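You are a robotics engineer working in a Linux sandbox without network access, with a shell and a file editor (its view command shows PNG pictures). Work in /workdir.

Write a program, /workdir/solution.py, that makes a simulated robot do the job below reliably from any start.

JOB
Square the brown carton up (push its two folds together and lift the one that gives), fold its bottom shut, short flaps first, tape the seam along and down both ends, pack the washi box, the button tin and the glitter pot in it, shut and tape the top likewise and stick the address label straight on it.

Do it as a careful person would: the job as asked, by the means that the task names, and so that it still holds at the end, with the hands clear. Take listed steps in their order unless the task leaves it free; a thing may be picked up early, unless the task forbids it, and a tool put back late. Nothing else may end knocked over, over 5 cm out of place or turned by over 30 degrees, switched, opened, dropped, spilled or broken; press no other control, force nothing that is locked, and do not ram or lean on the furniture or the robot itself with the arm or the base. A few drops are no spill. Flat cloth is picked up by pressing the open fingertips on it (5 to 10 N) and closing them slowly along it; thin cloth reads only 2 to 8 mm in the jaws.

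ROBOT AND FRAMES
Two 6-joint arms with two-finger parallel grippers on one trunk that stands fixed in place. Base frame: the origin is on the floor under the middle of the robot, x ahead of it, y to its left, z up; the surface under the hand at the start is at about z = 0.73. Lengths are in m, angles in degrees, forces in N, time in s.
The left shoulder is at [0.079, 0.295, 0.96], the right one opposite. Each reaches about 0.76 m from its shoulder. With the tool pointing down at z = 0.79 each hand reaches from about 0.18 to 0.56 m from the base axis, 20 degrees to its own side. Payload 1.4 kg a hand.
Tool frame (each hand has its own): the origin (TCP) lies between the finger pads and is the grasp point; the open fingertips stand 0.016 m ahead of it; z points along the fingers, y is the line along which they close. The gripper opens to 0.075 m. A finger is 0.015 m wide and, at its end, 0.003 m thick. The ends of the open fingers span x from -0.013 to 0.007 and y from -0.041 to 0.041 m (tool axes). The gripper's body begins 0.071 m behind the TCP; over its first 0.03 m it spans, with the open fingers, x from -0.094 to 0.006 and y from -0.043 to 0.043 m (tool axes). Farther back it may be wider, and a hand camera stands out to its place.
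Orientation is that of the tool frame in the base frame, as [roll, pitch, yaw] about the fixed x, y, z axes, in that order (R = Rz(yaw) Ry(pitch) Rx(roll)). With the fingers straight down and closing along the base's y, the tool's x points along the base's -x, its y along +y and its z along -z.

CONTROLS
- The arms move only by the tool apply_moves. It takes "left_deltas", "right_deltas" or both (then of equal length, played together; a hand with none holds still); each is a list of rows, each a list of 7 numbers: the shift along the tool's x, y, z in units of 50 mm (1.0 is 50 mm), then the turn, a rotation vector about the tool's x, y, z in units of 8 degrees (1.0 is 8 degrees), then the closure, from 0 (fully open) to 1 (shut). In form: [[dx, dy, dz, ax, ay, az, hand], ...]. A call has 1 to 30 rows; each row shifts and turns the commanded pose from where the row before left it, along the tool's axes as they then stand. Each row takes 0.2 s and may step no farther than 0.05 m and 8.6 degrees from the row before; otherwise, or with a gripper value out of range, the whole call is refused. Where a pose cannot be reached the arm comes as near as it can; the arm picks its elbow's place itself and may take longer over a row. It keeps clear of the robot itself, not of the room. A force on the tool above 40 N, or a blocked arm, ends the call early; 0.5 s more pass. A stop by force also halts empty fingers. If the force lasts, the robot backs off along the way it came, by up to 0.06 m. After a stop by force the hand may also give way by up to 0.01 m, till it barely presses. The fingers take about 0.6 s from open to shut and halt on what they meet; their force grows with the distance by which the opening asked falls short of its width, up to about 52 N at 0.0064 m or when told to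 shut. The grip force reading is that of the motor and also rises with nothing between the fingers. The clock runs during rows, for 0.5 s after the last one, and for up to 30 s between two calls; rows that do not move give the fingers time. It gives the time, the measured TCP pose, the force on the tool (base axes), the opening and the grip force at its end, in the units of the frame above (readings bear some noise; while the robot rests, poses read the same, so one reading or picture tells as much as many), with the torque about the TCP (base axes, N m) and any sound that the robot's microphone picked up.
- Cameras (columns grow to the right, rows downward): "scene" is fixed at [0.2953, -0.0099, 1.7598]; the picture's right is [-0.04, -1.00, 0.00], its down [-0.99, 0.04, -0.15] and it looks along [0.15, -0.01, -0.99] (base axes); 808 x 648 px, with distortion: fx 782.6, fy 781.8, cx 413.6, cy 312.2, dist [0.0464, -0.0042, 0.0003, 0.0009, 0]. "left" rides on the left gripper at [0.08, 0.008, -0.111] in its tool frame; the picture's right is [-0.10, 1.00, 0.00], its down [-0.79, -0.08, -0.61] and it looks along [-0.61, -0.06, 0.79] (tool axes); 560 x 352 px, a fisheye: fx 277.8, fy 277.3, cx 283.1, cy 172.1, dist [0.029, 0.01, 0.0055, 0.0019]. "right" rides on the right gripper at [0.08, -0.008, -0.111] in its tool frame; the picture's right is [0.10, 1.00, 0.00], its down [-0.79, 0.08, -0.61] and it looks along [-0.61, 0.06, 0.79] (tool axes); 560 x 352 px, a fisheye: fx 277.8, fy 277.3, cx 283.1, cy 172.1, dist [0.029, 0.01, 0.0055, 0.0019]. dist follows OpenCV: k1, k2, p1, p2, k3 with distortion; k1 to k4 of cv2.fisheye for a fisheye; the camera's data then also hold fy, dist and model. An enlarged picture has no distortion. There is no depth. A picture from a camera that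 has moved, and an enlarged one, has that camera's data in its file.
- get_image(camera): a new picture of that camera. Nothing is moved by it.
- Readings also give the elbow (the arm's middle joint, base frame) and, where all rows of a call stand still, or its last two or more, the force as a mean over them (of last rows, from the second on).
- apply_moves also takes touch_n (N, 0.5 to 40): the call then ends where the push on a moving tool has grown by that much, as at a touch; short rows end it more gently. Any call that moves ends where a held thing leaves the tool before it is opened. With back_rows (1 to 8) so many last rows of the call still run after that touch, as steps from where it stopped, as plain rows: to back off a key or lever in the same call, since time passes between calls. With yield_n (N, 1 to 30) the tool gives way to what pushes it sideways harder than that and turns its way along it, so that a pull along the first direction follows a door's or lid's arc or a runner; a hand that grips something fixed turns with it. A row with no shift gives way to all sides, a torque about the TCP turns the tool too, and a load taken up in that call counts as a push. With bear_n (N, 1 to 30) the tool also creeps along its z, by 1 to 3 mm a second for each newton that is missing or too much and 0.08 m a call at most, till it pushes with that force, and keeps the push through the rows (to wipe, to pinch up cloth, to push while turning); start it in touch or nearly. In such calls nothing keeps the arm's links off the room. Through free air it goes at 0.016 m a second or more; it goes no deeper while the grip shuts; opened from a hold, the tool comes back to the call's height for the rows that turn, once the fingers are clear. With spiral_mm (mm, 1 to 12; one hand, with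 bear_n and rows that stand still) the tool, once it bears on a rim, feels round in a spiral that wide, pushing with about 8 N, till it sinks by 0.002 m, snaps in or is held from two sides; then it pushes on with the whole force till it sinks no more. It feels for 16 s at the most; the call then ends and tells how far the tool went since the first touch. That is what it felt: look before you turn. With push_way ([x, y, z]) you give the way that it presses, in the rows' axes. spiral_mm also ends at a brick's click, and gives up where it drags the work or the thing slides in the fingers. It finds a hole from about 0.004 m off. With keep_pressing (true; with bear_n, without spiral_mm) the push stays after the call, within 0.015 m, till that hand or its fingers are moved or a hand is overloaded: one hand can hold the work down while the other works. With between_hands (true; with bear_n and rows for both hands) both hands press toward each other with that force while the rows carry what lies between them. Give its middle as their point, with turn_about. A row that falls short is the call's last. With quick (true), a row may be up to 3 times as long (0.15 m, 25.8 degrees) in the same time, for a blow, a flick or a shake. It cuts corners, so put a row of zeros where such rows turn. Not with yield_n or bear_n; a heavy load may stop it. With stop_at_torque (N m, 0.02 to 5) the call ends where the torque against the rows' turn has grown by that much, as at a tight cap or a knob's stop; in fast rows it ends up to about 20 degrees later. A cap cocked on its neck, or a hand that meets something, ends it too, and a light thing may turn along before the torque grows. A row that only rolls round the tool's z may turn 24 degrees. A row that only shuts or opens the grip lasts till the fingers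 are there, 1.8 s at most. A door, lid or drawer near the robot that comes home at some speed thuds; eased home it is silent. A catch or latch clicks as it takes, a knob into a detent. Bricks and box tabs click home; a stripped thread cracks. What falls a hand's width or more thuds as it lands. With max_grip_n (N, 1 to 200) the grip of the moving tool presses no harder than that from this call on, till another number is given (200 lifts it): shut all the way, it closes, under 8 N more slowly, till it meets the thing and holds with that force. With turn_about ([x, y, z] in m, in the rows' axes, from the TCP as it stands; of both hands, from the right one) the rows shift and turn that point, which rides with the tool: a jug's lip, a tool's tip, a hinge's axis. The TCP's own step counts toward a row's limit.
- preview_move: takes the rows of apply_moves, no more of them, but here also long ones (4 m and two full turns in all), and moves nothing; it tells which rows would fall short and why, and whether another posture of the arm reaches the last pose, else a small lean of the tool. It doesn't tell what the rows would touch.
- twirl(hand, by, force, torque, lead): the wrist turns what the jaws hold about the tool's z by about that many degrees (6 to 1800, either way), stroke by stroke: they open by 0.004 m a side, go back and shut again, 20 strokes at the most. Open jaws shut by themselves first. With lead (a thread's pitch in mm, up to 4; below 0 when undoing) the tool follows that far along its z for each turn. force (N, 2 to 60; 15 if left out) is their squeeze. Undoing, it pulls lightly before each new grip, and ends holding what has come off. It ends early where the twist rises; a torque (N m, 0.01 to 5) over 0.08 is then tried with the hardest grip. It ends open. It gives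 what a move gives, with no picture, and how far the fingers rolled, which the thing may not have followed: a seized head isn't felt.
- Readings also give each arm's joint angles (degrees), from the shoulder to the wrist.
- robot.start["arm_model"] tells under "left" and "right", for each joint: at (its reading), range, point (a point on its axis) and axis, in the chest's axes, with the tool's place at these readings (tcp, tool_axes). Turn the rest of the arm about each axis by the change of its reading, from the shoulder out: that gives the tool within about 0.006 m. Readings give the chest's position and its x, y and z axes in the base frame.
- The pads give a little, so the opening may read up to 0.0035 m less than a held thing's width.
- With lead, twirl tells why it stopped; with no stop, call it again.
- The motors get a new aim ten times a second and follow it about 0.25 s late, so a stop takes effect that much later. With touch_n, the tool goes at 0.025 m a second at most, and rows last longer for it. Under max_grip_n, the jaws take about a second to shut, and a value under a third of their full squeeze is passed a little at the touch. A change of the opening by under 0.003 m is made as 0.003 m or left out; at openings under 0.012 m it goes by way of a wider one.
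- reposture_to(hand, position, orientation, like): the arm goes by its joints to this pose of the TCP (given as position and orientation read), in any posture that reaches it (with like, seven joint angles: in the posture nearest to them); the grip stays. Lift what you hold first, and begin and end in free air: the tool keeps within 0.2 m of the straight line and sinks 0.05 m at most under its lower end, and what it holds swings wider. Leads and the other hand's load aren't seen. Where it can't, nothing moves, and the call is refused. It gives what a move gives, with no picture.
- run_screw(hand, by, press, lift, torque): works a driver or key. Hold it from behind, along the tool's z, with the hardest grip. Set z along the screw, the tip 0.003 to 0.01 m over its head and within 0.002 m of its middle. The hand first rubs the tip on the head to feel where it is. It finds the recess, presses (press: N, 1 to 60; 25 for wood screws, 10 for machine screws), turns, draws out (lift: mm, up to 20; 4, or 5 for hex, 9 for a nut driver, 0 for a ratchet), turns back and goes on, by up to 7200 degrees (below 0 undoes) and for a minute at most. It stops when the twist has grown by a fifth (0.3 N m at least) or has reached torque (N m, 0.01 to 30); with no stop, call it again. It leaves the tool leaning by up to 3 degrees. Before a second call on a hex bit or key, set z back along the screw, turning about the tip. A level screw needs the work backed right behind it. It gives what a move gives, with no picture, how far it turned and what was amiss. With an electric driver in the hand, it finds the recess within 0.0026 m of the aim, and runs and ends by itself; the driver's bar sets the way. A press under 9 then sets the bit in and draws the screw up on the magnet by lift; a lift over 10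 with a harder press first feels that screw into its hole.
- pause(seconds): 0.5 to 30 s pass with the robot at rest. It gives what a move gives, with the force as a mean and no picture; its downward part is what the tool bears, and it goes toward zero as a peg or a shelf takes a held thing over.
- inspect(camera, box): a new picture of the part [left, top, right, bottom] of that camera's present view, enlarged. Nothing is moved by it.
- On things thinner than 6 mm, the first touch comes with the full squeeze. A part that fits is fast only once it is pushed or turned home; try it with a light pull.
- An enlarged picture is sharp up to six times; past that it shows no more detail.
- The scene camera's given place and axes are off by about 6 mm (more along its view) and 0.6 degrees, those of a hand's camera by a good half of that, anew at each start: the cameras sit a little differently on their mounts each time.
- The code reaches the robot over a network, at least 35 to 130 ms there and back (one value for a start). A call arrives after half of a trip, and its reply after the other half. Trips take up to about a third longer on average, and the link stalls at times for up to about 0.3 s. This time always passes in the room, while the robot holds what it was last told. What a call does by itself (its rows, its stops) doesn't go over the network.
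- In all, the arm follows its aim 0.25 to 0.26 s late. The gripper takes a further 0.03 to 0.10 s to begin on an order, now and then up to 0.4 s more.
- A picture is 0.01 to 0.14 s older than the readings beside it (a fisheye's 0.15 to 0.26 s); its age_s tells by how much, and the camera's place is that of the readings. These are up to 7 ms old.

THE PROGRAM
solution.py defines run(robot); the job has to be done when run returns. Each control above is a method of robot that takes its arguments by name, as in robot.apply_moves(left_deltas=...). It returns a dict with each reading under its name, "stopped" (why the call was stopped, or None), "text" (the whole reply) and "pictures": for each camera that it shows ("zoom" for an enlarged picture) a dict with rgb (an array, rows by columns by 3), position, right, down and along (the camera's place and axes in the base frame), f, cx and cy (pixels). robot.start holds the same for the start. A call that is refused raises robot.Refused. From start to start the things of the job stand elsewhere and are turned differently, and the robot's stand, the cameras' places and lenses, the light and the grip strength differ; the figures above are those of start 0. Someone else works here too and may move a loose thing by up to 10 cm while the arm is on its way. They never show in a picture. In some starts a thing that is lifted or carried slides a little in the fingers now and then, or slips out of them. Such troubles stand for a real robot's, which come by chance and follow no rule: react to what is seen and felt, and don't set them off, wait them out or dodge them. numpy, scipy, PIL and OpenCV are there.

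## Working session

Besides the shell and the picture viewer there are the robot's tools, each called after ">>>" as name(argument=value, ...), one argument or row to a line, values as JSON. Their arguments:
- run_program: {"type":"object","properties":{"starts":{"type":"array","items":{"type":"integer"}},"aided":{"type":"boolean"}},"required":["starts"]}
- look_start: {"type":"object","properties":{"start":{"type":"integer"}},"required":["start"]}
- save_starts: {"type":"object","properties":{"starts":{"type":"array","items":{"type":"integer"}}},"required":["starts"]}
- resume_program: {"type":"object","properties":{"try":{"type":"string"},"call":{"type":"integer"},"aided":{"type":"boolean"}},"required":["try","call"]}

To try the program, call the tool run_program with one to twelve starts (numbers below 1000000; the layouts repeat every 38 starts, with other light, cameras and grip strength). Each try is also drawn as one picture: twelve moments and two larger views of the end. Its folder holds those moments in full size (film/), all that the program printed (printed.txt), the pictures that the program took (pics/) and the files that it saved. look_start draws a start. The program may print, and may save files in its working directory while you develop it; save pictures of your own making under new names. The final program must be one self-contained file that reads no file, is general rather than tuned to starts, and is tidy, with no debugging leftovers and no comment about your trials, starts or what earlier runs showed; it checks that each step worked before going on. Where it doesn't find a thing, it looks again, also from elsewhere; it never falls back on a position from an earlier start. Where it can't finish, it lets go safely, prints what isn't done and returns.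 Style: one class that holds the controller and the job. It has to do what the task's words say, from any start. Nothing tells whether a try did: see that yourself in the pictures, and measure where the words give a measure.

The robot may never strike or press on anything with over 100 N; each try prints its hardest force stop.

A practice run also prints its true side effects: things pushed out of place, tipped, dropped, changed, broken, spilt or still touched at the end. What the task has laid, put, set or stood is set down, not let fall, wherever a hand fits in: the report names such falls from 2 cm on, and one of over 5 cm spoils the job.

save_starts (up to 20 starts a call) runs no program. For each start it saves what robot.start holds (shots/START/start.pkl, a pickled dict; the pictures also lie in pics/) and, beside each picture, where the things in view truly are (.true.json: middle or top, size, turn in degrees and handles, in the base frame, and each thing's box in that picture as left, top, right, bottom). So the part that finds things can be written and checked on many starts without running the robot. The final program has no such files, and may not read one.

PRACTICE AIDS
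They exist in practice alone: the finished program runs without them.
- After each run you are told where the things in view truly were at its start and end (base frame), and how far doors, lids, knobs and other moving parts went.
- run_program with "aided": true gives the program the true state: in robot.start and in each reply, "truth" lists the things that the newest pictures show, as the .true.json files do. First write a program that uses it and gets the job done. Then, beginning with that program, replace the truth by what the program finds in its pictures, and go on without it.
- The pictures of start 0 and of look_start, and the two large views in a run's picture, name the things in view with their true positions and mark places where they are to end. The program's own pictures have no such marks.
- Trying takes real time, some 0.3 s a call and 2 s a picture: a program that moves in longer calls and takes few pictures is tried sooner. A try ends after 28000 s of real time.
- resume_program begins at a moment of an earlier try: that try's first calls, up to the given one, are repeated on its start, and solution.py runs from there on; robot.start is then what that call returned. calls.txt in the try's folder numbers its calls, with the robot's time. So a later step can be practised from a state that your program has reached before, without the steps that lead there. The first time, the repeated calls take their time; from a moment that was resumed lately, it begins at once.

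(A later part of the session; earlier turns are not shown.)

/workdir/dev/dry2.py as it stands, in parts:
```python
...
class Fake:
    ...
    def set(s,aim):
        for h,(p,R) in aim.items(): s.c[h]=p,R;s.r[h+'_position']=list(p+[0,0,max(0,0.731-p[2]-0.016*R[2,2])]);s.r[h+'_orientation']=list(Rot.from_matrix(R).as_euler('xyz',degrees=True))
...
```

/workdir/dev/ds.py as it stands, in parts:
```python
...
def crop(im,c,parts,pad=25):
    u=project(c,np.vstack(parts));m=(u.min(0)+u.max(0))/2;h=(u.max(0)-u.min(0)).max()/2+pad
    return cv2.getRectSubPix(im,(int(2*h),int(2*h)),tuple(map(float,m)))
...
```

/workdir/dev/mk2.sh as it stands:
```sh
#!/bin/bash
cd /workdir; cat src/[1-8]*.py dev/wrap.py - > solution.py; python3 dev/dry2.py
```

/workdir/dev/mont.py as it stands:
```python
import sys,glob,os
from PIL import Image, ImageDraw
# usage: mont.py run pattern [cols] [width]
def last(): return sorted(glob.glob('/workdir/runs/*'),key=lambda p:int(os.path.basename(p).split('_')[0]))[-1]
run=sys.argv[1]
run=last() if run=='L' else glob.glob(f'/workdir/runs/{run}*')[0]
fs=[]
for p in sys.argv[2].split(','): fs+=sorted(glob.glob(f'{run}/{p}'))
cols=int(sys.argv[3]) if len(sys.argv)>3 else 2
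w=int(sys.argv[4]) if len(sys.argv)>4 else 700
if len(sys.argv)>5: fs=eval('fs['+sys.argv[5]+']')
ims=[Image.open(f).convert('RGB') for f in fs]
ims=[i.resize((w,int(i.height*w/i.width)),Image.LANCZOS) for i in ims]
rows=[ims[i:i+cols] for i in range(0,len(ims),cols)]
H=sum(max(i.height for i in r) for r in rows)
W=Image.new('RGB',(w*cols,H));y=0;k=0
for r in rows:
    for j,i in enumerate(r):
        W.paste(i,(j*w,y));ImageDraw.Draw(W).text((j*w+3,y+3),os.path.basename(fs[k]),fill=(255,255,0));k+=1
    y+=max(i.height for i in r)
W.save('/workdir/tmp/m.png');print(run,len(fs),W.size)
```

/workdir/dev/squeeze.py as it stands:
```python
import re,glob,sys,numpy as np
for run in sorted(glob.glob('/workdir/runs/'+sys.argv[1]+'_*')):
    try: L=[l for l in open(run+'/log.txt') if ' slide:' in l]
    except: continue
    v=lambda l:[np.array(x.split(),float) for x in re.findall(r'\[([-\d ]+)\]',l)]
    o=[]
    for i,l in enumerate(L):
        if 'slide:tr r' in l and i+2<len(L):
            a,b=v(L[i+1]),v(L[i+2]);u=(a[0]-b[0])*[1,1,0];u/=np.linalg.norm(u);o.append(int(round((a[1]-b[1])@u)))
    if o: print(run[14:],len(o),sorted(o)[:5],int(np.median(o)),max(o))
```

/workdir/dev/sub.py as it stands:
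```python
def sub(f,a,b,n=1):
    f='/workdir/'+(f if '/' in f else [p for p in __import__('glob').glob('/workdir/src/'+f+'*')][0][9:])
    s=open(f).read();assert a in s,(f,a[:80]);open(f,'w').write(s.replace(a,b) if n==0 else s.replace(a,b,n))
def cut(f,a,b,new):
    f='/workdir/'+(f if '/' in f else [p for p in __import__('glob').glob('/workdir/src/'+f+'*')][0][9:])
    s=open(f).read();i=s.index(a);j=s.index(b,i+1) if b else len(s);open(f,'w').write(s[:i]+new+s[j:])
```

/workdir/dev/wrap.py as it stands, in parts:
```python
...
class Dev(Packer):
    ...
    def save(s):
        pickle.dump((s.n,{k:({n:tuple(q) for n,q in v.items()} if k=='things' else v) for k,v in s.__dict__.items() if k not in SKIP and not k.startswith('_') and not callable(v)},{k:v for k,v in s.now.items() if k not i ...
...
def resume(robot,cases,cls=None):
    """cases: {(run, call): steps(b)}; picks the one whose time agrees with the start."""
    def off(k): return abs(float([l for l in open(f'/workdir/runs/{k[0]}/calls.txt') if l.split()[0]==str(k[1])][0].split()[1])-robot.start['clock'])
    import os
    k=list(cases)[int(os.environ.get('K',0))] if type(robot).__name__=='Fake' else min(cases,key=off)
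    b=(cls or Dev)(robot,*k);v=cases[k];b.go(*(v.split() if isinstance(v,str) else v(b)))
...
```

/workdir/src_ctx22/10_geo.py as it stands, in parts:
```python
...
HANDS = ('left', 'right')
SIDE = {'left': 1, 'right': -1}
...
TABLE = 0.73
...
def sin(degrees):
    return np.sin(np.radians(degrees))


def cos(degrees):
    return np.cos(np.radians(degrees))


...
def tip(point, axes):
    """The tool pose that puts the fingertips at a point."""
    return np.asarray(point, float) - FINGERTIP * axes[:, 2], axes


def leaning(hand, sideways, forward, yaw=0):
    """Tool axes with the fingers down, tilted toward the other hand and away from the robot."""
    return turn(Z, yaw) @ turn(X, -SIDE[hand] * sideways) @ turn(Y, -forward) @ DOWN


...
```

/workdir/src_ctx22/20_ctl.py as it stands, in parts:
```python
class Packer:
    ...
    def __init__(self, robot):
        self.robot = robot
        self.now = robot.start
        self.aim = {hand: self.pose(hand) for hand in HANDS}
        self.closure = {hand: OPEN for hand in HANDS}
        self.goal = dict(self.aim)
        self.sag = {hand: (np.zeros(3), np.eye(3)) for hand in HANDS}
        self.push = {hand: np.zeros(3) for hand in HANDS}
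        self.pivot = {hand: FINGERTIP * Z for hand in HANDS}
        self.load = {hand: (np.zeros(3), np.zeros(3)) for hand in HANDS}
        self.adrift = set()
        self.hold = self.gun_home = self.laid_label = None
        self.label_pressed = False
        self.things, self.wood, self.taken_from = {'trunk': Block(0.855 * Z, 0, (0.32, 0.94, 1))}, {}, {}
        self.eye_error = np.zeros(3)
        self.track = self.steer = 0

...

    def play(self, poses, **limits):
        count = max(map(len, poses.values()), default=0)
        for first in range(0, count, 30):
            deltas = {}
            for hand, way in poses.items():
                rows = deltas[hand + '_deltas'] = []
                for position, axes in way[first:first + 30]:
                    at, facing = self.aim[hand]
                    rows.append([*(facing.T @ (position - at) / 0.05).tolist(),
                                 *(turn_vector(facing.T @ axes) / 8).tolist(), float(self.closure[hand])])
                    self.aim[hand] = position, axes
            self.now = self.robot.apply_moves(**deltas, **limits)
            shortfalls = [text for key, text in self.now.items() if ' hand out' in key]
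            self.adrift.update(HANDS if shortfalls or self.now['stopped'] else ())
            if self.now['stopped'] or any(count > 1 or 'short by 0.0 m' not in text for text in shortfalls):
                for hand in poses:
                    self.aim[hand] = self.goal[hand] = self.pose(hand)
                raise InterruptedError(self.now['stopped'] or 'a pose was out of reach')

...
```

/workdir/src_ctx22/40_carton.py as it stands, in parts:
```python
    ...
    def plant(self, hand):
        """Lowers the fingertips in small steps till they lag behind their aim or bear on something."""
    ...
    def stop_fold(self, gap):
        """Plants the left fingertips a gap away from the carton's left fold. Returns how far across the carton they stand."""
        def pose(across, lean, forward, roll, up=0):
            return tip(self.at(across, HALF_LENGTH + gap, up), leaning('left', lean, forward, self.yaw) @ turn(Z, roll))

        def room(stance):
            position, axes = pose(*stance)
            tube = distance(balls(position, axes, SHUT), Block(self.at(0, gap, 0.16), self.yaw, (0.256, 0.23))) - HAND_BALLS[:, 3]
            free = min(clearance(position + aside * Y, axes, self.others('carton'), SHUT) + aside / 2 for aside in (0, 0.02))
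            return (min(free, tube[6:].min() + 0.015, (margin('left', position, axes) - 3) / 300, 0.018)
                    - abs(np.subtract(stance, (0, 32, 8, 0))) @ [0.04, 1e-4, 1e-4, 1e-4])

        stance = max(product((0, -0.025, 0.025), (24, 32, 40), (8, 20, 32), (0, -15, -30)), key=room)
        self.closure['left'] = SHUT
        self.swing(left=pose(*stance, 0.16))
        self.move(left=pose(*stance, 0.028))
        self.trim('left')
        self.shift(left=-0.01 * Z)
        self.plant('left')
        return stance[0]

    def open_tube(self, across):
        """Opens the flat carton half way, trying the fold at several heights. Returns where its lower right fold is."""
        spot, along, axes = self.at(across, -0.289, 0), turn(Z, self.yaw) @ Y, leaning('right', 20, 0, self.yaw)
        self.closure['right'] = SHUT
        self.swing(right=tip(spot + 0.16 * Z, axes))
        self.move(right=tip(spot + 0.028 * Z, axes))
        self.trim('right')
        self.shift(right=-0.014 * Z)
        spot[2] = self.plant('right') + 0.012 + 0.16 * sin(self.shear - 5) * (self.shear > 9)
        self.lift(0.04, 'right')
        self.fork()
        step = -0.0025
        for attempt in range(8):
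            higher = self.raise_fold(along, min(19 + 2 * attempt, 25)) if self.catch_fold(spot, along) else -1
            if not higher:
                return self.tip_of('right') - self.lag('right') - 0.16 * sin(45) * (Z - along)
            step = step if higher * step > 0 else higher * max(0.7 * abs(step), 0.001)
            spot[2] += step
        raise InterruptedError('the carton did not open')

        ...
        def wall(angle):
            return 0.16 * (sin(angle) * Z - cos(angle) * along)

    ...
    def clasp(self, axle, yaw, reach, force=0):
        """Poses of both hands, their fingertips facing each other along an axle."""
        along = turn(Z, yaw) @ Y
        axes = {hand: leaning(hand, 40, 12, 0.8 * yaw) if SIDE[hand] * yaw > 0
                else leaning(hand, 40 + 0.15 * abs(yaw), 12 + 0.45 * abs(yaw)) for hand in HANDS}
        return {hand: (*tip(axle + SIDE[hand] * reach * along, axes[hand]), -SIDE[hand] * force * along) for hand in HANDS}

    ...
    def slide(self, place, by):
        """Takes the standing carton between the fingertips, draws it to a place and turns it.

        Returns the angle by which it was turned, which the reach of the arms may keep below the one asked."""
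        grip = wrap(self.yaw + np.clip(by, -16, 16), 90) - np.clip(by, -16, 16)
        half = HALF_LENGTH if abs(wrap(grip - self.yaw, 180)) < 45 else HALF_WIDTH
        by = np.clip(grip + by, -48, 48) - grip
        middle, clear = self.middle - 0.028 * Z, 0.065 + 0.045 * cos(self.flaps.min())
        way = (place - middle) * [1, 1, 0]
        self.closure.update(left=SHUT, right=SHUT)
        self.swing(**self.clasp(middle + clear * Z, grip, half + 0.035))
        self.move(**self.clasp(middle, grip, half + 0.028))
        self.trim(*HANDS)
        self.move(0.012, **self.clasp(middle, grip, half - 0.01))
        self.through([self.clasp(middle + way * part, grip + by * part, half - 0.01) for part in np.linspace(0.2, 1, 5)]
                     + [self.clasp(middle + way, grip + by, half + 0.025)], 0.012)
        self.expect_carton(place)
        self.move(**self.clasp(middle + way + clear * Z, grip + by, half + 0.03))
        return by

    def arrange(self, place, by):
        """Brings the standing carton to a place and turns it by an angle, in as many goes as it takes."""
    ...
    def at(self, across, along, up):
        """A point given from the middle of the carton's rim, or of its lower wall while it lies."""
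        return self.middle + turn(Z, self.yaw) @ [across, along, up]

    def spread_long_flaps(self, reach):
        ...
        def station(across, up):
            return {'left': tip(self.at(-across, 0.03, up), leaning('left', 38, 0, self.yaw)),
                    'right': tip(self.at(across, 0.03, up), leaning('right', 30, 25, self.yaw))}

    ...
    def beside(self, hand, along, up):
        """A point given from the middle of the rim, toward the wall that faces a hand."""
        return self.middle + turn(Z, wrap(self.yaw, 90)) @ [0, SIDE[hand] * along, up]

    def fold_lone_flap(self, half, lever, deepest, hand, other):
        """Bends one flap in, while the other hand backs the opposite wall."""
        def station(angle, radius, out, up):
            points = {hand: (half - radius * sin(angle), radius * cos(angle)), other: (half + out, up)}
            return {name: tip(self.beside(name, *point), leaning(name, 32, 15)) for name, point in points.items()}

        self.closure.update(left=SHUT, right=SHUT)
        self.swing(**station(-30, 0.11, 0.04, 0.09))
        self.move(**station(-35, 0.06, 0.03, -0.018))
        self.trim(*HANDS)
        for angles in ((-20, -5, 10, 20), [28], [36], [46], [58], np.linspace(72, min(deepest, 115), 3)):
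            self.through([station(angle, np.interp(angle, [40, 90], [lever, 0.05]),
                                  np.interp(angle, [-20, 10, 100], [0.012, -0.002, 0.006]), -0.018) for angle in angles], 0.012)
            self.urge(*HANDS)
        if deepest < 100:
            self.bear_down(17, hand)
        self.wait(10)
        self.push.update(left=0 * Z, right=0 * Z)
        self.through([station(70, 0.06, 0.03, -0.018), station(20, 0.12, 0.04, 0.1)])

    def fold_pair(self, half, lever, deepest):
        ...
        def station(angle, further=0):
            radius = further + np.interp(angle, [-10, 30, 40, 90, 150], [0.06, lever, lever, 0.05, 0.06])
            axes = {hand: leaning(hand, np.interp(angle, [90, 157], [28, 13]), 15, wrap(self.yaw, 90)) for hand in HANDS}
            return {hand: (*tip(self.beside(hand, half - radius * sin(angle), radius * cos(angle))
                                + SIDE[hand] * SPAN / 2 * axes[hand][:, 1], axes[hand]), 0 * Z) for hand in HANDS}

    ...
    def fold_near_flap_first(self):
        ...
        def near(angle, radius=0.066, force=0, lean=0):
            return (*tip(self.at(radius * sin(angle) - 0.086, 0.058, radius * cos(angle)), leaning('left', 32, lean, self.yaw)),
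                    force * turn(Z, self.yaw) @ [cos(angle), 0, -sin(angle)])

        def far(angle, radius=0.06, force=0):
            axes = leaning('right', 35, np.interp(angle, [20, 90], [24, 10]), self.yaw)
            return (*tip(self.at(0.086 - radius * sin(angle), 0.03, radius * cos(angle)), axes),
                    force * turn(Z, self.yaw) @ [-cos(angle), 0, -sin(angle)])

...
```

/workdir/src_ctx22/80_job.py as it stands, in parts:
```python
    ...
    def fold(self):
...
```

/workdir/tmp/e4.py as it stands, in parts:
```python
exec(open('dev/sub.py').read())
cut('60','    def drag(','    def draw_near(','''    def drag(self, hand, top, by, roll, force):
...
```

```bash
cd /workdir && export OMP_NUM_THREADS=1 && python3 - <<'E'
exec(open('dev/sub.py').read())
sub('20',"""        self.adrift = set()
""","""        self.misread = {hand: np.zeros(3) for hand in HANDS}
        self.adrift = set()
""")
sub('20',"""    def play(self""",'''    def touching(self, hand, point, axes):
        """The pose in which a hand that leans toward the other one truly has its fingertips at a point."""
        return tip(point + self.misread[hand], axes)

    def play(self''')
sub('40','''        """Plants the left fingertips a gap away from the carton's left fold. Returns how far across the carton they stand."""
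''','''        """Plants the left fingertips a gap away from the carton's left fold. Returns how far across the carton they stand.

        Fingertips that meet the table early lean less than is read, so they also lie farther out."""
''')
sub('40',"""        self.plant('left')
        return stance[0]""","""        self.misread['left'] = np.clip(self.plant('left') - TABLE - 0.004, -0.014, 0.014) * (0.85 * Z - 0.6 * Y)
        return stance[0]""")
sub('40',"""        spot[2] = self.plant('right') + 0.012 + 0.16 * sin(self.shear - 5) * (self.shear > 9)
""","""        table = self.plant('right')
        self.misread['right'] = np.clip(table - TABLE, -0.01, 0.01) * 0.85 * Z
        spot[2] = table + 0.012 + 0.16 * sin(self.shear - 5) * (self.shear > 9)
""")
sub('40',"(*tip(axle + SIDE[hand] * reach * along, axes[hand]), -SIDE[hand] * force * along) for hand in HANDS}",
 "(*self.touching(hand, axle + SIDE[hand] * reach * along, axes[hand]), -SIDE[hand] * force * along)\n                for hand in HANDS}")
sub('40',"self.middle - 0.028 * Z, 0.065 +","self.middle - 0.032 * Z, 0.069 +")
sub('40',"""{'left': tip(self.at(-across, 0.03, up), leaning('left', 38, 0, self.yaw)),
                    'right': tip(self.at(across""","""{'left': self.touching('left', self.at(-across, 0.03, up), leaning('left', 38, 0, self.yaw)),
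                    'right': self.touching('right', self.at(across""")
sub('40',"{name: tip(self.beside(name, *point)","{name: self.touching(name, self.beside(name, *point)")
sub('40',"""(*tip(self.beside(hand, half - radius * sin(angle), radius * cos(angle))
                                + SIDE""","""(*self.touching(hand, self.beside(hand, half - radius * sin(angle), radius * cos(angle))
                                          + SIDE""")
sub('40',"""            return (*tip(self.at(radius * sin(angle) - 0.086, 0.058, radius * cos(angle)), leaning('left', 32, lean, self.yaw)),
""","""            axes = leaning('left', 32, lean, self.yaw)
            return (*self.touching('left', self.at(radius * sin(angle) - 0.086, 0.058, radius * cos(angle)), axes),
""")
sub('40',"(*tip(self.at(0.086 - radius","(*self.touching('right', self.at(0.086 - radius")
E
cat > tmp/r.py <<'E'
def mis(b,l,r): return lambda:b.misread.update(left=np.clip(l/1000-.004,-.014,.014)*(.85*Z-.6*Y),right=r/1000*.85*Z)
def run(robot): resume(robot,{('138_start196',147):lambda b:[mis(b,13,-7),'find_carton','fold'],('138_start184',784):lambda b:[mis(b,-9,0),'find_carton',lambda:b.arrange(b.place,-180-29)]})
E
dev/mk2.sh < tmp/r.py | tail -3; dev/sm 138_start196 "carton B|fold_pair:sw l|lone.*:sw l" 100 | head -12
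```

```text
eased call 8 right 8 [-19.  58.  14. 106.  59. -23.] 1.017
eased call 42 left 12 [38. 59. 14. 79. 76. 39.] 1.085
dry ok 43 calls 90 s
 carton B [459 -166] -3 87 [2 0 0 0] err [-1 -4] 1.2
122 192 fold_pair:sw l [474 21 1003] e [4 2 1] [0 -1 0] F [-7 4 -3] o 75 m 23 
 carton B [460 -155] -3 88 [46 90 -2 0] err [-1 -2] 1.0
 carton B [469 -170] 40 89 [90 90 -2 0] err [-1 0] 0.8
 carton B [487 -179] 86 88 [68 90 -2 0] err [-3 0] 0.2
148 258 fold_pair:sw l [504 -22 1002] e [7 1 0] [0 -2 0] F [-4 2 -2] o 75 m 2 
 carton B [491 -202] 88 87 [88 90 58 4] err [-2 0] 0.6
160 289 fold_lone:sw l [502 -66 1005] e [5 0 2] [0 -1 0] F [-4 2 0] o 0 m 3 
 carton B [495 -238] 88 87 [90 90 54 4] err [-1 1] -0.0
 carton B [477 -178] 80 88 [88 88 62 6] err [-1 1] -0.1
187 342 fold_lone:sw l [505 -43 1002] e [4 0 0] [1 -2 0] F [-6 4 -4] o 0 m 8 
 carton B [475 -213] 80 88 [90 88 62 4] err [-2 1] -0.6
```

>>> resume_program(
  try="138_start196",
  call=147,
  aided=true,
)

```text
start 196: the program ran to its end; ended at 372 s after 57 calls; force stops 0; side effects: none; picture: runs/143_start196/film.png
truly, at the start (base frame, m): washi box middle [0.489, 0.069, 0.75], turned 1.0 degrees; brown carton inside top [0.435, -0.102, 0.813], turned -88.0 degrees; button tin middle [0.438, 0.15, 0.752], turned 14.0 degrees; glitter pot middle [0.528, 0.157, 0.761], turned 4.0 degrees; address label middle [0.475, 0.27, 0.811], turned 4.0 degrees; brown carton left bottom flap middle [0.391, -0.074, 0.738], turned to 0.0 degrees (shut 90.0, open 0.0); brown carton front bottom flap middle [0.388, -0.104, 0.732], turned to 0.0 degrees (shut 90.0, open 0.0); brown carton back bottom flap middle [0.395, -0.264, 0.741], turned to 0.0 degrees (shut 90.0, open 0.0); brown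 carton left wall middle [0.476, -0.07, 0.738], turned to 2.0 degrees (shut 90.0, open 0.0); label feeder middle [0.473, 0.296, 0.773], turned 4.0 degrees; brown carton right bottom flap middle [0.4, -0.294, 0.735], turned to -0.0 degrees (shut 90.0, open 0.0); card mat middle [0.48, 0.198, 0.733], turned 4.0 degrees; brown carton back wall middle [0.484, -0.26, 0.741], turned to 178.0 degrees (shut 90.0, open 0.0); brown carton right wall middle [0.485, -0.29, 0.735], turned to 2.0 degrees (shut 90.0, open 0.0); brown carton left top flap middle [0.561, -0.067, 0.738], turned to 0.0 degrees (shut 90.0, open 0.0); brown carton front top flap middle [0.566, -0.097, 0.732], turned to 0.0 degrees (shut 90.0, open 0.0)
truly, at the end (base frame, m): brown carton middle [0.462, -0.265, 0.859], turned -10.0 degrees; washi box middle [0.489, 0.069, 0.75], turned 1.0 degrees; brown carton inside top [0.476, -0.184, 0.901], turned -10.0 degrees; button tin middle [0.438, 0.15, 0.752], turned 14.0 degrees; glitter pot middle [0.528, 0.157, 0.761], turned 4.0 degrees; address label middle [0.475, 0.27, 0.811], turned 4.0 degrees; label feeder middle [0.473, 0.296, 0.773], turned 4.0 degrees; card mat middle [0.48, 0.198, 0.733], turned 4.0 degrees
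truly, parts that move: brown carton left bottom flap turns from 90 (shut) to 0 (open) degrees: 0 at the start, 0 to 172 on the way, 103.8 at the end; brown carton front bottom flap turns from 90 (shut) to 0 (open) degrees: 0 at the start, -1.5 to 90.6 on the way, 53 at the end; brown carton back bottom flap turns from 90 (shut) to 0 (open) degrees: 0 at the start, -16.1 to 90.4 on the way, 53.2 at the end; brown carton left wall turns from 90 (shut) to 0 (open) degrees: 2 at the start, 2 to 135 on the way, 87.6 at the end; brown carton right bottom flap turns from 90 (shut) to 0 (open) degrees: -0 at the start, -0 to 153.3 on the way, 92.3 at the end; brown carton back wall turns from 90 (shut) to 0 (open) degrees: 178 at the start, 45 to 178 on the way, 92.4 at the end; brown carton right wall turns from 90 (shut) to 0 (open) degrees: 2 at the start, 2 to 135 on the way, 87.6 at the end; brown carton left top flap turns from 90 (shut) to 0 (open) degrees: 0 at the start, 0 to 0.4 on the way, 0.4 at the end
```

>>> resume_program(
  try="138_start184",
  call=784,
  aided=true,
)

```text
start 184: the program ran to its end; ended at 1494 s after 25 calls; force stops 2, the hardest at 48 N; side effects: none; picture: runs/144_start184/film.png
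truly, at the start (base frame, m): brown carton middle [0.434, -0.145, 0.732], turned -90.0 degrees; washi box middle [0.524, 0.319, 0.75], turned -168.0 degrees; brown carton inside top [0.391, -0.145, 0.813], turned -90.0 degrees; button tin middle [0.589, 0.249, 0.752], turned -155.0 degrees; glitter pot middle [0.503, 0.225, 0.761], turned -165.0 degrees; address label middle [0.577, 0.124, 0.811], turned -165.0 degrees; brown carton left bottom flap middle [0.349, -0.115, 0.738], turned to 0.0 degrees (shut 90.0, open 0.0); brown carton front bottom flap middle [0.345, -0.145, 0.732], turned to 0.0 degrees (shut 90.0, open 0.0); brown carton left wall middle [0.434, -0.115, 0.738], turned to 2.0 degrees (shut 90.0, open 0.0); brown carton back bottom flap middle [0.345, -0.305, 0.741], turned to 0.0 degrees (shut 90.0, open 0.0); brown carton back wall middle [0.434, -0.305, 0.741], turned to 178.0 degrees (shut 90.0, open 0.0); brown carton left top flap middle [0.518, -0.115, 0.738], turned to 0.0 degrees (shut 90.0, open 0.0); brown carton front top flap middle [0.522, -0.145, 0.732], turned to 0.0 degrees (shut 90.0, open 0.0); label feeder middle [0.584, 0.099, 0.773], turned -165.0 degrees; card mat middle [0.558, 0.193, 0.733], turned -165.0 degrees; brown carton back top flap middle [0.522, -0.305, 0.741], turned to 0.0 degrees (shut 90.0, open 0.0)
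truly, at the end (base frame, m): brown carton middle [0.36, -0.196, 0.78], turned 107.0 degrees; washi box middle [0.417, -0.205, 0.751], turned 110.0 degrees; brown carton inside top [0.439, -0.173, 0.738], turned 107.0 degrees; button tin middle [0.387, -0.116, 0.753], turned -135.0 degrees; glitter pot middle [0.468, -0.16, 0.759], turned -85.0 degrees; address label middle [0.577, 0.124, 0.811], turned -165.0 degrees
truly, parts that move: brown carton left bottom flap turns from 90 (shut) to 0 (open) degrees: 0 at the start, 0 to 141.5 on the way, 89.7 at the end; brown carton front bottom flap turns from 90 (shut) to 0 (open) degrees: 0 at the start, -0.2 to 90.8 on the way, 90 at the end; brown carton left wall turns from 90 (shut) to 0 (open) degrees: 2 at the start, 2 to 135 on the way, 91.1 at the end; brown carton back bottom flap turns from 90 (shut) to 0 (open) degrees: 0 at the start, -19.3 to 90.8 on the way, 90 at the end; brown carton back wall turns from 90 (shut) to 0 (open) degrees: 178 at the start, 45 to 178 on the way, 88.9 at the end; brown carton left top flap turns from 90 (shut) to 0 (open) degrees: 0 at the start, 0 to 109.8 on the way, 89.9 at the end; brown carton front top flap turns from 90 (shut) to 0 (open) degrees: 0 at the start, -6 to 90.3 on the way, 90.2 at the end; brown carton back top flap turns from 90 (shut) to 0 (open) degrees: 0 at the start, -10.8 to 90.3 on the way, 90.2 at the end
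```

```bash
cd /workdir && dev/lg2 143_start196 148 175 110; dev/sm 144_start184; python3 dev/squeeze.py 144; python3 dev/mont.py 138_start201 "film/1[1-9]*,film/end*" 3 620; ls runs/138_start201/film
```

```text
148 inspect scene [142, 125, 648, 555]
carton B [487 -179] 86 89 [68 86 -2 0] err [-3 -1] 0.1
wall 88 B [104,93,-1,-2] T [0,0,-1,0] [0.49,-0.178,0.901] -4.0 90
149 258 fold_pair:sw l [504 -28 1010] e [7 1 0] [0 -2 0] F [-6 3 -3] o 75 m 4 
149 258 fold_pair:sw r [478 -337 999] e [2 -3 3] [-1 -1 -1] F [-6 3 -2] o 74 m 10 
150 259 fold_pair:mo l [493 -39 950] e [-3 1 1] [0 1 -1] F [-1 0 2] o 75 m 13 
150 259 fold_pair:mo r [472 -322 934] e [-5 1 -1] [0 1 0] F [5 -3 0] o 74 m 26 
151 260 fold_pair:tr l [498 -40 949] e [1 0 0] [0 0 0] F [-7 4 -1] o 75 m 13 
151 260 fold_pair:tr r [479 -324 935] e [2 -1 -1] [0 0 0] F [5 -3 1] o 74 m 27 
152 262 fold_pair:th l [494 -96 942] e [2 13 -1] [2 0 0] F [1 6 8] o 74 m 5 
152 262 fold_pair:th r [484 -258 929] e [2 -4 0] [-1 -1 0] F [3 -6 4] o 74 m 35 
wall 88 B [104,93,38,16] T [0,0,5,-4] [0.49,-0.181,0.901] -4.0 90
153 264 fold_pair:th l [495 -116 907] e [4 5 16] [-1 -1 0] F [-4 15 16] o 74 m 4 
153 264 fold_pair:th r [487 -253 884] e [5 -11 6] [-2 -1 -1] F [-4 -11 14] o 75 m 46 
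wall 88 B [104,93,91,2] T [0,0,8,-7] [0.489,-0.206,0.901] -3.0 90
154 265 urge:mo l [495 -116 905] e [4 4 14] [-1 0 0] F [0 14 23] o 74 m 4 
154 265 urge:mo r [487 -252 883] e [4 -9 6] [-2 -1 -1] F [-3 -15 18] o 75 m 46 
wall 88 B [104,93,91,2] T [0,0,8,-7] [0.489,-0.207,0.901] -3.0 90
155 pause 10
156 278 fold_pair:th l [495 -113 1012] e [3 2 -7] [1 0 1] F [7 -5 3] o 75 m 10 
156 278 fold_pair:th r [493 -250 1008] e [11 -2 2] [0 -2 0] F [-6 0 -3] o 74 m 18 
wall 88 B [104,93,53,2] T [0,0,1,-1] [0.491,-0.204,0.901] -2.0 90
157 282 park:sw l [283 284 1041] e [3 -5 1] [-1 0 0] F [2 0 1] o 75 m 25 
157 282 park:sw r [12 -593 1037] e [4 3 -3] [1 -1 0] F [0 -2 2] o 74 m 32 
158 inspect scene [156, 122, 660, 550]
carton B [489 -204] 88 87 [88 90 52 4] err [-3 1] 0.4
159 287 fold_lone:sw l [497 -72 1012] e [5 0 2] [0 -1 0] F [-7 4 -2] o 0 m 7 
159 287 fold_lone:sw r [489 -328 992] e [3 -4 1] [-1 -1 -1] F [-4 2 -3] o 0 m 6 
160 288 fold_lone:mo l [494 -95 966] e [2 -1 2] [-1 -1 -1] F [-6 4 -2] o 0 m 4 
160 288 fold_lone:mo r [483 -315 886] e [-3 0 3] [0 1 0] F [0 1 2] o 0 m 32 
161 289 fold_lone:tr l [491 -93 958] e [-2 1 -6] [1 1 0] F [6 -4 1] o 0 m 4 
161 289 fold_lone:tr r [489 -316 884] e [4 -1 1] [0 -1 0] F [0 0 1] o 0 m 34 
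162 291 fold_lone:th l [485 -139 960] e [-5 9 -11] [3 2 0] F [7 -3 2] o 0 m 8 
162 291 fold_lone:th r [489 -284 878] e [3 0 -5] [0 0 0] F [5 -4 0] o 0 m 38 
wall 88 B [104,93,53,3] T [0,0,1,0] [0.492,-0.2,0.901] -2.0 90
163 293 urge:mo l [493 -145 970] e [2 3 -1] [1 0 1] F [4 0 1] o 0 m 8 
163 293 urge:mo r [490 -286 878] e [4 -2 -5] [-1 -1 0] F [4 -4 -1] o 0 m 37 
wall 88 B [104,93,53,3] T [0,0,1,0] [0.497,-0.204,0.905] -5.0 87
164 293 fold_lone:th l [496 -155 977] e [6 1 10] [-1 -1 0] F [-7 10 0] o 0 m 5 
164 293 fold_lone:th r [490 -288 877] e [4 -4 -6] [-1 -1 0] F [5 -6 1] o 0 m 37 
wall 88 B [104,93,53,6] T [0,0,1,0] [0.499,-0.209,0.909] -6.0 84
165 294 urge:mo l [493 -153 969] e [2 3 1] [1 0 1] F [-5 9 1] o 0 m 6 
165 294 urge:mo r [490 -288 878] e [3 -4 -5] [-1 -1 0] F [6 -6 0] o 0 m 37 
wall 88 B [104,93,53,8] T [0,0,3,0] [0.498,-0.208,0.905] -5.0 87
166 295 fold_lone:th l [493 -156 965] e [3 7 2] [1 0 0] F [-4 11 3] o 0 m 4 
166 295 fold_lone:th r [490 -289 878] e [3 -4 -5] [-1 -1 0] F [1 -5 -2] o 0 m 37 
wall 88 B [104,93,53,10] T [0,0,6,0] [0.498,-0.208,0.903] -5.0 88
167 296 urge:mo l [490 -157 961] e [-1 6 -2] [2 0 0] F [3 6 5] o 0 m 4 
167 296 urge:mo r [491 -290 879] e [4 -5 -4] [-2 -1 -1] F [2 -7 -2] o 0 m 36 
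wall 88 B [104,93,53,10] T [0,0,4,0] [0.496,-0.209,0.902] -4.0 90
168 297 fold_lone:th l [489 -161 958] e [-1 9 2] [2 0 0] F [-3 13 6] o 0 m 3 
168 297 fold_lone:th r [491 -291 879] e [4 -5 -4] [-2 -1 -1] F [2 -9 -2] o 0 m 36 
wall 88 B [104,93,53,16] T [0,0,5,-1] [0.496,-0.21,0.901] -3.0 90
169 298 urge:mo l [489 -164 958] e [-1 6 3] [1 0 0] F [-1 12 6] o 0 m 3 
169 298 urge:mo r [491 -292 879] e [4 -6 -4] [-2 -1 0] F [-4 -8 -4] o 0 m 35 
wall 88 B [104,93,53,16] T [0,0,4,-1] [0.496,-0.212,0.901] -3.0 90
170 299 fold_lone:th l [488 -164 945] e [-2 12 0] [2 1 0] F [-2 16 9] o 0 m 4 
170 299 fold_lone:th r [491 -295 879] e [4 -8 -4] [-3 -1 0] F [-4 -9 0] o 0 m 35 
wall 88 B [104,93,53,12] T [0,0,5,-3] [0.496,-0.215,0.901] -3.0 90
171 300 urge:mo l [487 -163 938] e [-2 13 -7] [3 1 1] F [4 11 6] o 0 m 3 
171 300 urge:mo r [491 -295 879] e [4 -8 -4] [-3 -1 0] F [5 -13 2] o 0 m 34 
wall 88 B [104,93,53,5] T [0,0,5,-2] [0.496,-0.216,0.901] -3.0 90
172 301 fold_lone:th l [485 -172 926] e [-5 5 19] [-1 1 0] F [-2 20 24] o 0 m 6 
172 301 fold_lone:th r [491 -306 878] e [4 -15 -5] [-4 -1 -1] F [1 -18 2] o 0 m 34 
wall 88 B [104,93,53,2] T [0,0,11,-10] [0.495,-0.228,0.9] -3.0 90
173 302 urge:mo l [484 -174 923] e [-6 4 16] [-1 1 -1] F [0 20 28] o 0 m 6 
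173 302 urge:mo r [491 -306 879] e [4 -15 -4] [-4 -1 0] F [-6 -19 -1] o 0 m 33 
wall 88 B [104,93,53,2] T [0,0,8,-12] [0.495,-0.23,0.9] -3.0 90
174 pause 10
175 315 fold_lone:th l [494 -171 1024] e [4 -2 -4] [1 0 1] F [0 0 -2] o 0 m 6 
175 315 fold_lone:th r [492 -324 998] e [7 0 -3] [-1 -2 -1] F [-6 2 -2] o 0 m 5 
wall 88 B [104,92,53,2] T [0,0,1,-1] [0.491,-0.24,0.901] -2.0 90
 carton T [431 -172] 44 90 [90 90 90 90] err [1 7] 0.5
 carton T [433 -169] -47 90 [90 90 90 88] err [3 7] -0.9
 carton T [431 -170] 47 90 [90 90 90 90] err [4 4] -0.4
 carton T [442 -169] 17 90 [90 90 90 90] err [3 4] -0.5
144_start184 3 [27, 27, 28] 27 28
/workdir/runs/138_start201 1 (1860, 387)
00_0s.png
01_44s.png
02_82s.png
03_135s.png
04_243s.png
05_381s.png
06_531s.png
07_742s.png
08_921s.png
09_1144s.png
10_1339s.png
11_1617s.png
```

```bash
cd /workdir; dev/lg2 143_start196 176 205 100 | grep -v "slide\|park"; python3 dev/mont.py 143_start196 "film/*" 3 640 0:6
```

```text
177 inspect scene [160, 134, 672, 569]
carton B [490 -239] 88 88 [90 90 58 6] err [-1 2] 0.3
wall 88 B [104,92,53,2] T [0,0,1,0] [0.491,-0.231,0.901] -2.0 90
wall 88 B [104,92,53,2] T [0,0,1,0] [0.474,-0.177,0.901] -8.0 90
185 inspect scene [142, 125, 648, 555]
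carton B [472 -176] 82 87 [88 88 60 6] err [-2 1] -0.1
186 341 fold_lone:sw l [495 -45 1012] e [4 2 2] [0 -1 0] F [-6 4 -3] o 0 m 2 
186 341 fold_lone:sw r [457 -297 993] e [2 -1 2] [0 0 -1] F [-6 2 -2] o 0 m 14 
187 342 fold_lone:mo l [487 -66 959] e [-2 2 -5] [0 1 -1] F [8 -4 3] o 0 m 18 
187 342 fold_lone:mo r [453 -286 887] e [-3 1 4] [0 1 1] F [-1 0 2] o 0 m 39 
188 343 fold_lone:tr l [489 -68 963] e [1 0 -1] [0 0 0] F [8 -5 2] o 0 m 19 
188 343 fold_lone:tr r [458 -286 881] e [2 0 -2] [0 -1 0] F [1 -1 1] o 0 m 41 
189 345 fold_lone:th l [482 -118 975] e [2 4 4] [1 -1 0] F [-5 6 -1] o 0 m 4 
189 345 fold_lone:th r [464 -256 879] e [3 -1 -4] [0 -1 0] F [3 -3 -1] o 0 m 44 
wall 88 B [104,92,53,5] T [0,0,1,0] [0.475,-0.175,0.902] -9.0 89
190 346 urge:mo l [484 -120 974] e [3 2 3] [0 -1 0] F [1 2 2] o 0 m 4 
190 346 urge:mo r [464 -257 879] e [3 -1 -4] [0 -1 0] F [1 -3 -2] o 0 m 44 
wall 88 B [104,92,53,5] T [0,0,1,0] [0.476,-0.175,0.902] -9.0 89
191 347 fold_lone:th l [477 -119 961] e [-2 11 -6] [3 1 0] F [8 0 5] o 0 m 11 
191 347 fold_lone:th r [464 -258 878] e [3 -2 -5] [0 -1 0] F [2 -3 0] o 0 m 44 
wall 88 B [104,92,53,8] T [0,0,2,0] [0.474,-0.177,0.901] -9.0 90
192 348 urge:mo l [480 -124 968] e [0 6 1] [2 0 0] F [-3 7 -1] o 0 m 11 
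192 348 urge:mo r [464 -260 879] e [4 -3 -5] [-1 -1 0] F [5 -7 1] o 0 m 43 
wall 88 B [104,92,53,8] T [0,0,0,0] [0.476,-0.18,0.904] -10.0 88
193 349 fold_lone:th l [479 -129 968] e [1 7 5] [1 0 0] F [-7 12 1] o 0 m 10 
193 349 fold_lone:th r [464 -262 878] e [3 -5 -5] [-1 0 -1] F [-2 -6 -1] o 0 m 43 
wall 88 B [104,92,53,11] T [0,0,1,0] [0.476,-0.182,0.905] -10.0 87
194 350 urge:mo l [480 -131 966] e [1 5 3] [1 0 0] F [4 6 5] o 0 m 10 
194 350 urge:mo r [464 -264 879] e [4 -7 -4] [-2 0 -1] F [-6 -5 -2] o 0 m 43 
wall 88 B [104,92,53,12] T [0,0,2,0] [0.476,-0.184,0.904] -10.0 88
195 350 fold_lone:th l [478 -134 960] e [1 10 5] [2 0 0] F [-1 12 5] o 0 m 10 
195 350 fold_lone:th r [464 -265 879] e [4 -7 -4] [-2 0 -1] F [-3 -7 0] o 0 m 43 
wall 88 B [104,92,53,16] T [0,0,5,0] [0.476,-0.185,0.901] -10.0 90
196 351 urge:mo l [478 -137 960] e [0 7 4] [2 -1 0] F [3 10 8] o 0 m 10 
196 351 urge:mo r [464 -264 879] e [3 -6 -4] [-2 0 -1] F [4 -10 3] o 0 m 42 
wall 88 B [104,92,53,20] T [0,0,5,0] [0.476,-0.185,0.901] -10.0 90
197 352 fold_lone:th l [477 -149 954] e [0 -1 9] [0 -1 0] F [-4 12 6] o 0 m 3 
197 352 fold_lone:th r [464 -264 879] e [3 -5 -4] [-2 0 -1] F [-1 -8 -1] o 0 m 42 
wall 88 B [104,92,53,43] T [0,0,5,0] [0.476,-0.185,0.901] -10.0 90
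198 353 urge:mo l [477 -151 952] e [1 -3 8] [0 -1 0] F [-1 12 7] o 0 m 3 
198 353 urge:mo r [463 -263 879] e [3 -3 -4] [-1 0 -1] F [6 -10 0] o 0 m 41 
wall 88 B [104,92,53,49] T [0,0,4,1] [0.477,-0.184,0.901] -10.0 90
199 354 fold_lone:th l [475 -166 930] e [-1 -16 23] [-5 -1 -1] F [-4 8 13] o 0 m 7 
199 354 fold_lone:th r [461 -263 881] e [1 0 -2] [-1 0 -1] F [-3 -5 -2] o 0 m 41 
wall 88 B [104,92,53,90] T [0,0,3,0] [0.477,-0.184,0.901] -10.0 90
200 355 urge:mo l [476 -164 928] e [0 -14 20] [-5 0 -1] F [-1 5 21] o 0 m 8 
200 355 urge:mo r [461 -263 881] e [1 0 -2] [-1 0 -1] F [0 -6 -2] o 0 m 41 
201 pause 10
202 368 fold_lone:th l [482 -144 1029] e [4 -2 2] [0 -1 1] F [4 -4 0] o 0 m 3 
202 368 fold_lone:th r [462 -294 1000] e [7 2 -2] [0 -1 -1] F [-5 3 -3] o 0 m 14 
wall 88 B [104,92,53,53] T [0,0,2,0] [0.476,-0.184,0.901] -10.0 90
204 inspect scene [143, 123, 648, 551]
carton B [476 -184] 80 87 [88 88 60 54] err [0 0] 0.1
/workdir/runs/143_start196 6 (1920, 800)
```

```bash
cd /workdir && export OMP_NUM_THREADS=1 && python3 - <<'E'
exec(open('dev/sub.py').read())
sub('40','''        """Bends one flap in, while the other hand backs the opposite wall."""
        def station(angle, radius, out, up):
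            points = {hand: (half - radius * sin(angle), radius''','''        """Bends one flap in, while the other hand backs the opposite wall. A stiff flap makes the carton give way."""
        def station(angle, radius, out, up):
            give = np.interp(angle, [58, 90], [0.0015, 0]) * np.clip(-SIDE[hand] * self.push[hand][1], 0, 12)
            points = {hand: (half - give - radius * sin(angle), radius''')
E
cat > tmp/r.py <<'E'
def run(robot): resume(robot,{('143_start196',158):'find_carton fold'})
E
dev/mk2.sh < tmp/r.py | tail -1; python3 - <<'E'
from PIL import Image
i=Image.open('/workdir/runs/138_start201/film.png');print(i.size);w,h=i.size;i.crop((0,int(h*.55),w,h)).save('/workdir/tmp/m.png')
E
```

```text
dry ok 50 calls 105 s
(1280, 1000)
```

>>> resume_program(
  try="143_start196",
  call=158,
  aided=true,
)

```text
start 196: the program ran to its end; ended at 322 s after 22 calls; force stops 0; side effects: none; picture: runs/145_start196/film.png
truly, at the start (base frame, m): washi box middle [0.489, 0.069, 0.75], turned 1.0 degrees; brown carton inside top [0.435, -0.102, 0.813], turned -88.0 degrees; button tin middle [0.438, 0.15, 0.752], turned 14.0 degrees; glitter pot middle [0.528, 0.157, 0.761], turned 4.0 degrees; address label middle [0.475, 0.27, 0.811], turned 4.0 degrees; brown carton left bottom flap middle [0.391, -0.074, 0.738], turned to 0.0 degrees (shut 90.0, open 0.0); brown carton front bottom flap middle [0.388, -0.104, 0.732], turned to 0.0 degrees (shut 90.0, open 0.0); brown carton back bottom flap middle [0.395, -0.264, 0.741], turned to 0.0 degrees (shut 90.0, open 0.0); brown carton left wall middle [0.476, -0.07, 0.738], turned to 2.0 degrees (shut 90.0, open 0.0); label feeder middle [0.473, 0.296, 0.773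], turned 4.0 degrees; brown carton right bottom flap middle [0.4, -0.294, 0.735], turned to -0.0 degrees (shut 90.0, open 0.0); card mat middle [0.48, 0.198, 0.733], turned 4.0 degrees; brown carton back wall middle [0.484, -0.26, 0.741], turned to 178.0 degrees (shut 90.0, open 0.0); brown carton right wall middle [0.485, -0.29, 0.735], turned to 2.0 degrees (shut 90.0, open 0.0); brown carton left top flap middle [0.561, -0.067, 0.738], turned to 0.0 degrees (shut 90.0, open 0.0); brown carton front top flap middle [0.566, -0.097, 0.732], turned to 0.0 degrees (shut 90.0, open 0.0)
truly, at the end (base frame, m): brown carton middle [0.491, -0.271, 0.859], turned -9.0 degrees; washi box middle [0.489, 0.069, 0.75], turned 1.0 degrees; button tin middle [0.438, 0.15, 0.752], turned 14.0 degrees; glitter pot middle [0.528, 0.157, 0.761], turned 4.0 degrees; address label middle [0.475, 0.27, 0.811], turned 4.0 degrees; label feeder middle [0.473, 0.296, 0.773], turned 4.0 degrees; card mat middle [0.48, 0.198, 0.733], turned 4.0 degrees
truly, parts that move: brown carton left bottom flap turns from 90 (shut) to 0 (open) degrees: 0 at the start, 0 to 104.5 on the way, 104.1 at the end; brown carton front bottom flap turns from 90 (shut) to 0 (open) degrees: 0 at the start, -1.4 to 90.6 on the way, 53.1 at the end; brown carton back bottom flap turns from 90 (shut) to 0 (open) degrees: 0 at the start, -1.5 to 90.4 on the way, 53.3 at the end; brown carton left wall turns from 90 (shut) to 0 (open) degrees: 2 at the start, 2 to 87.6 on the way, 87.6 at the end; brown carton right bottom flap turns from 90 (shut) to 0 (open) degrees: -0 at the start, -0 to 93.2 on the way, 92.6 at the end; brown carton back wall turns from 90 (shut) to 0 (open) degrees: 178 at the start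, 92.4 to 178 on the way, 92.4 at the end; brown carton right wall turns from 90 (shut) to 0 (open) degrees: 2 at the start, 2 to 87.6 on the way, 87.6 at the end; brown carton left top flap turns from 90 (shut) to 0 (open) degrees: 0 at the start, 0 to 0.4 on the way, 0.4 at the end
```

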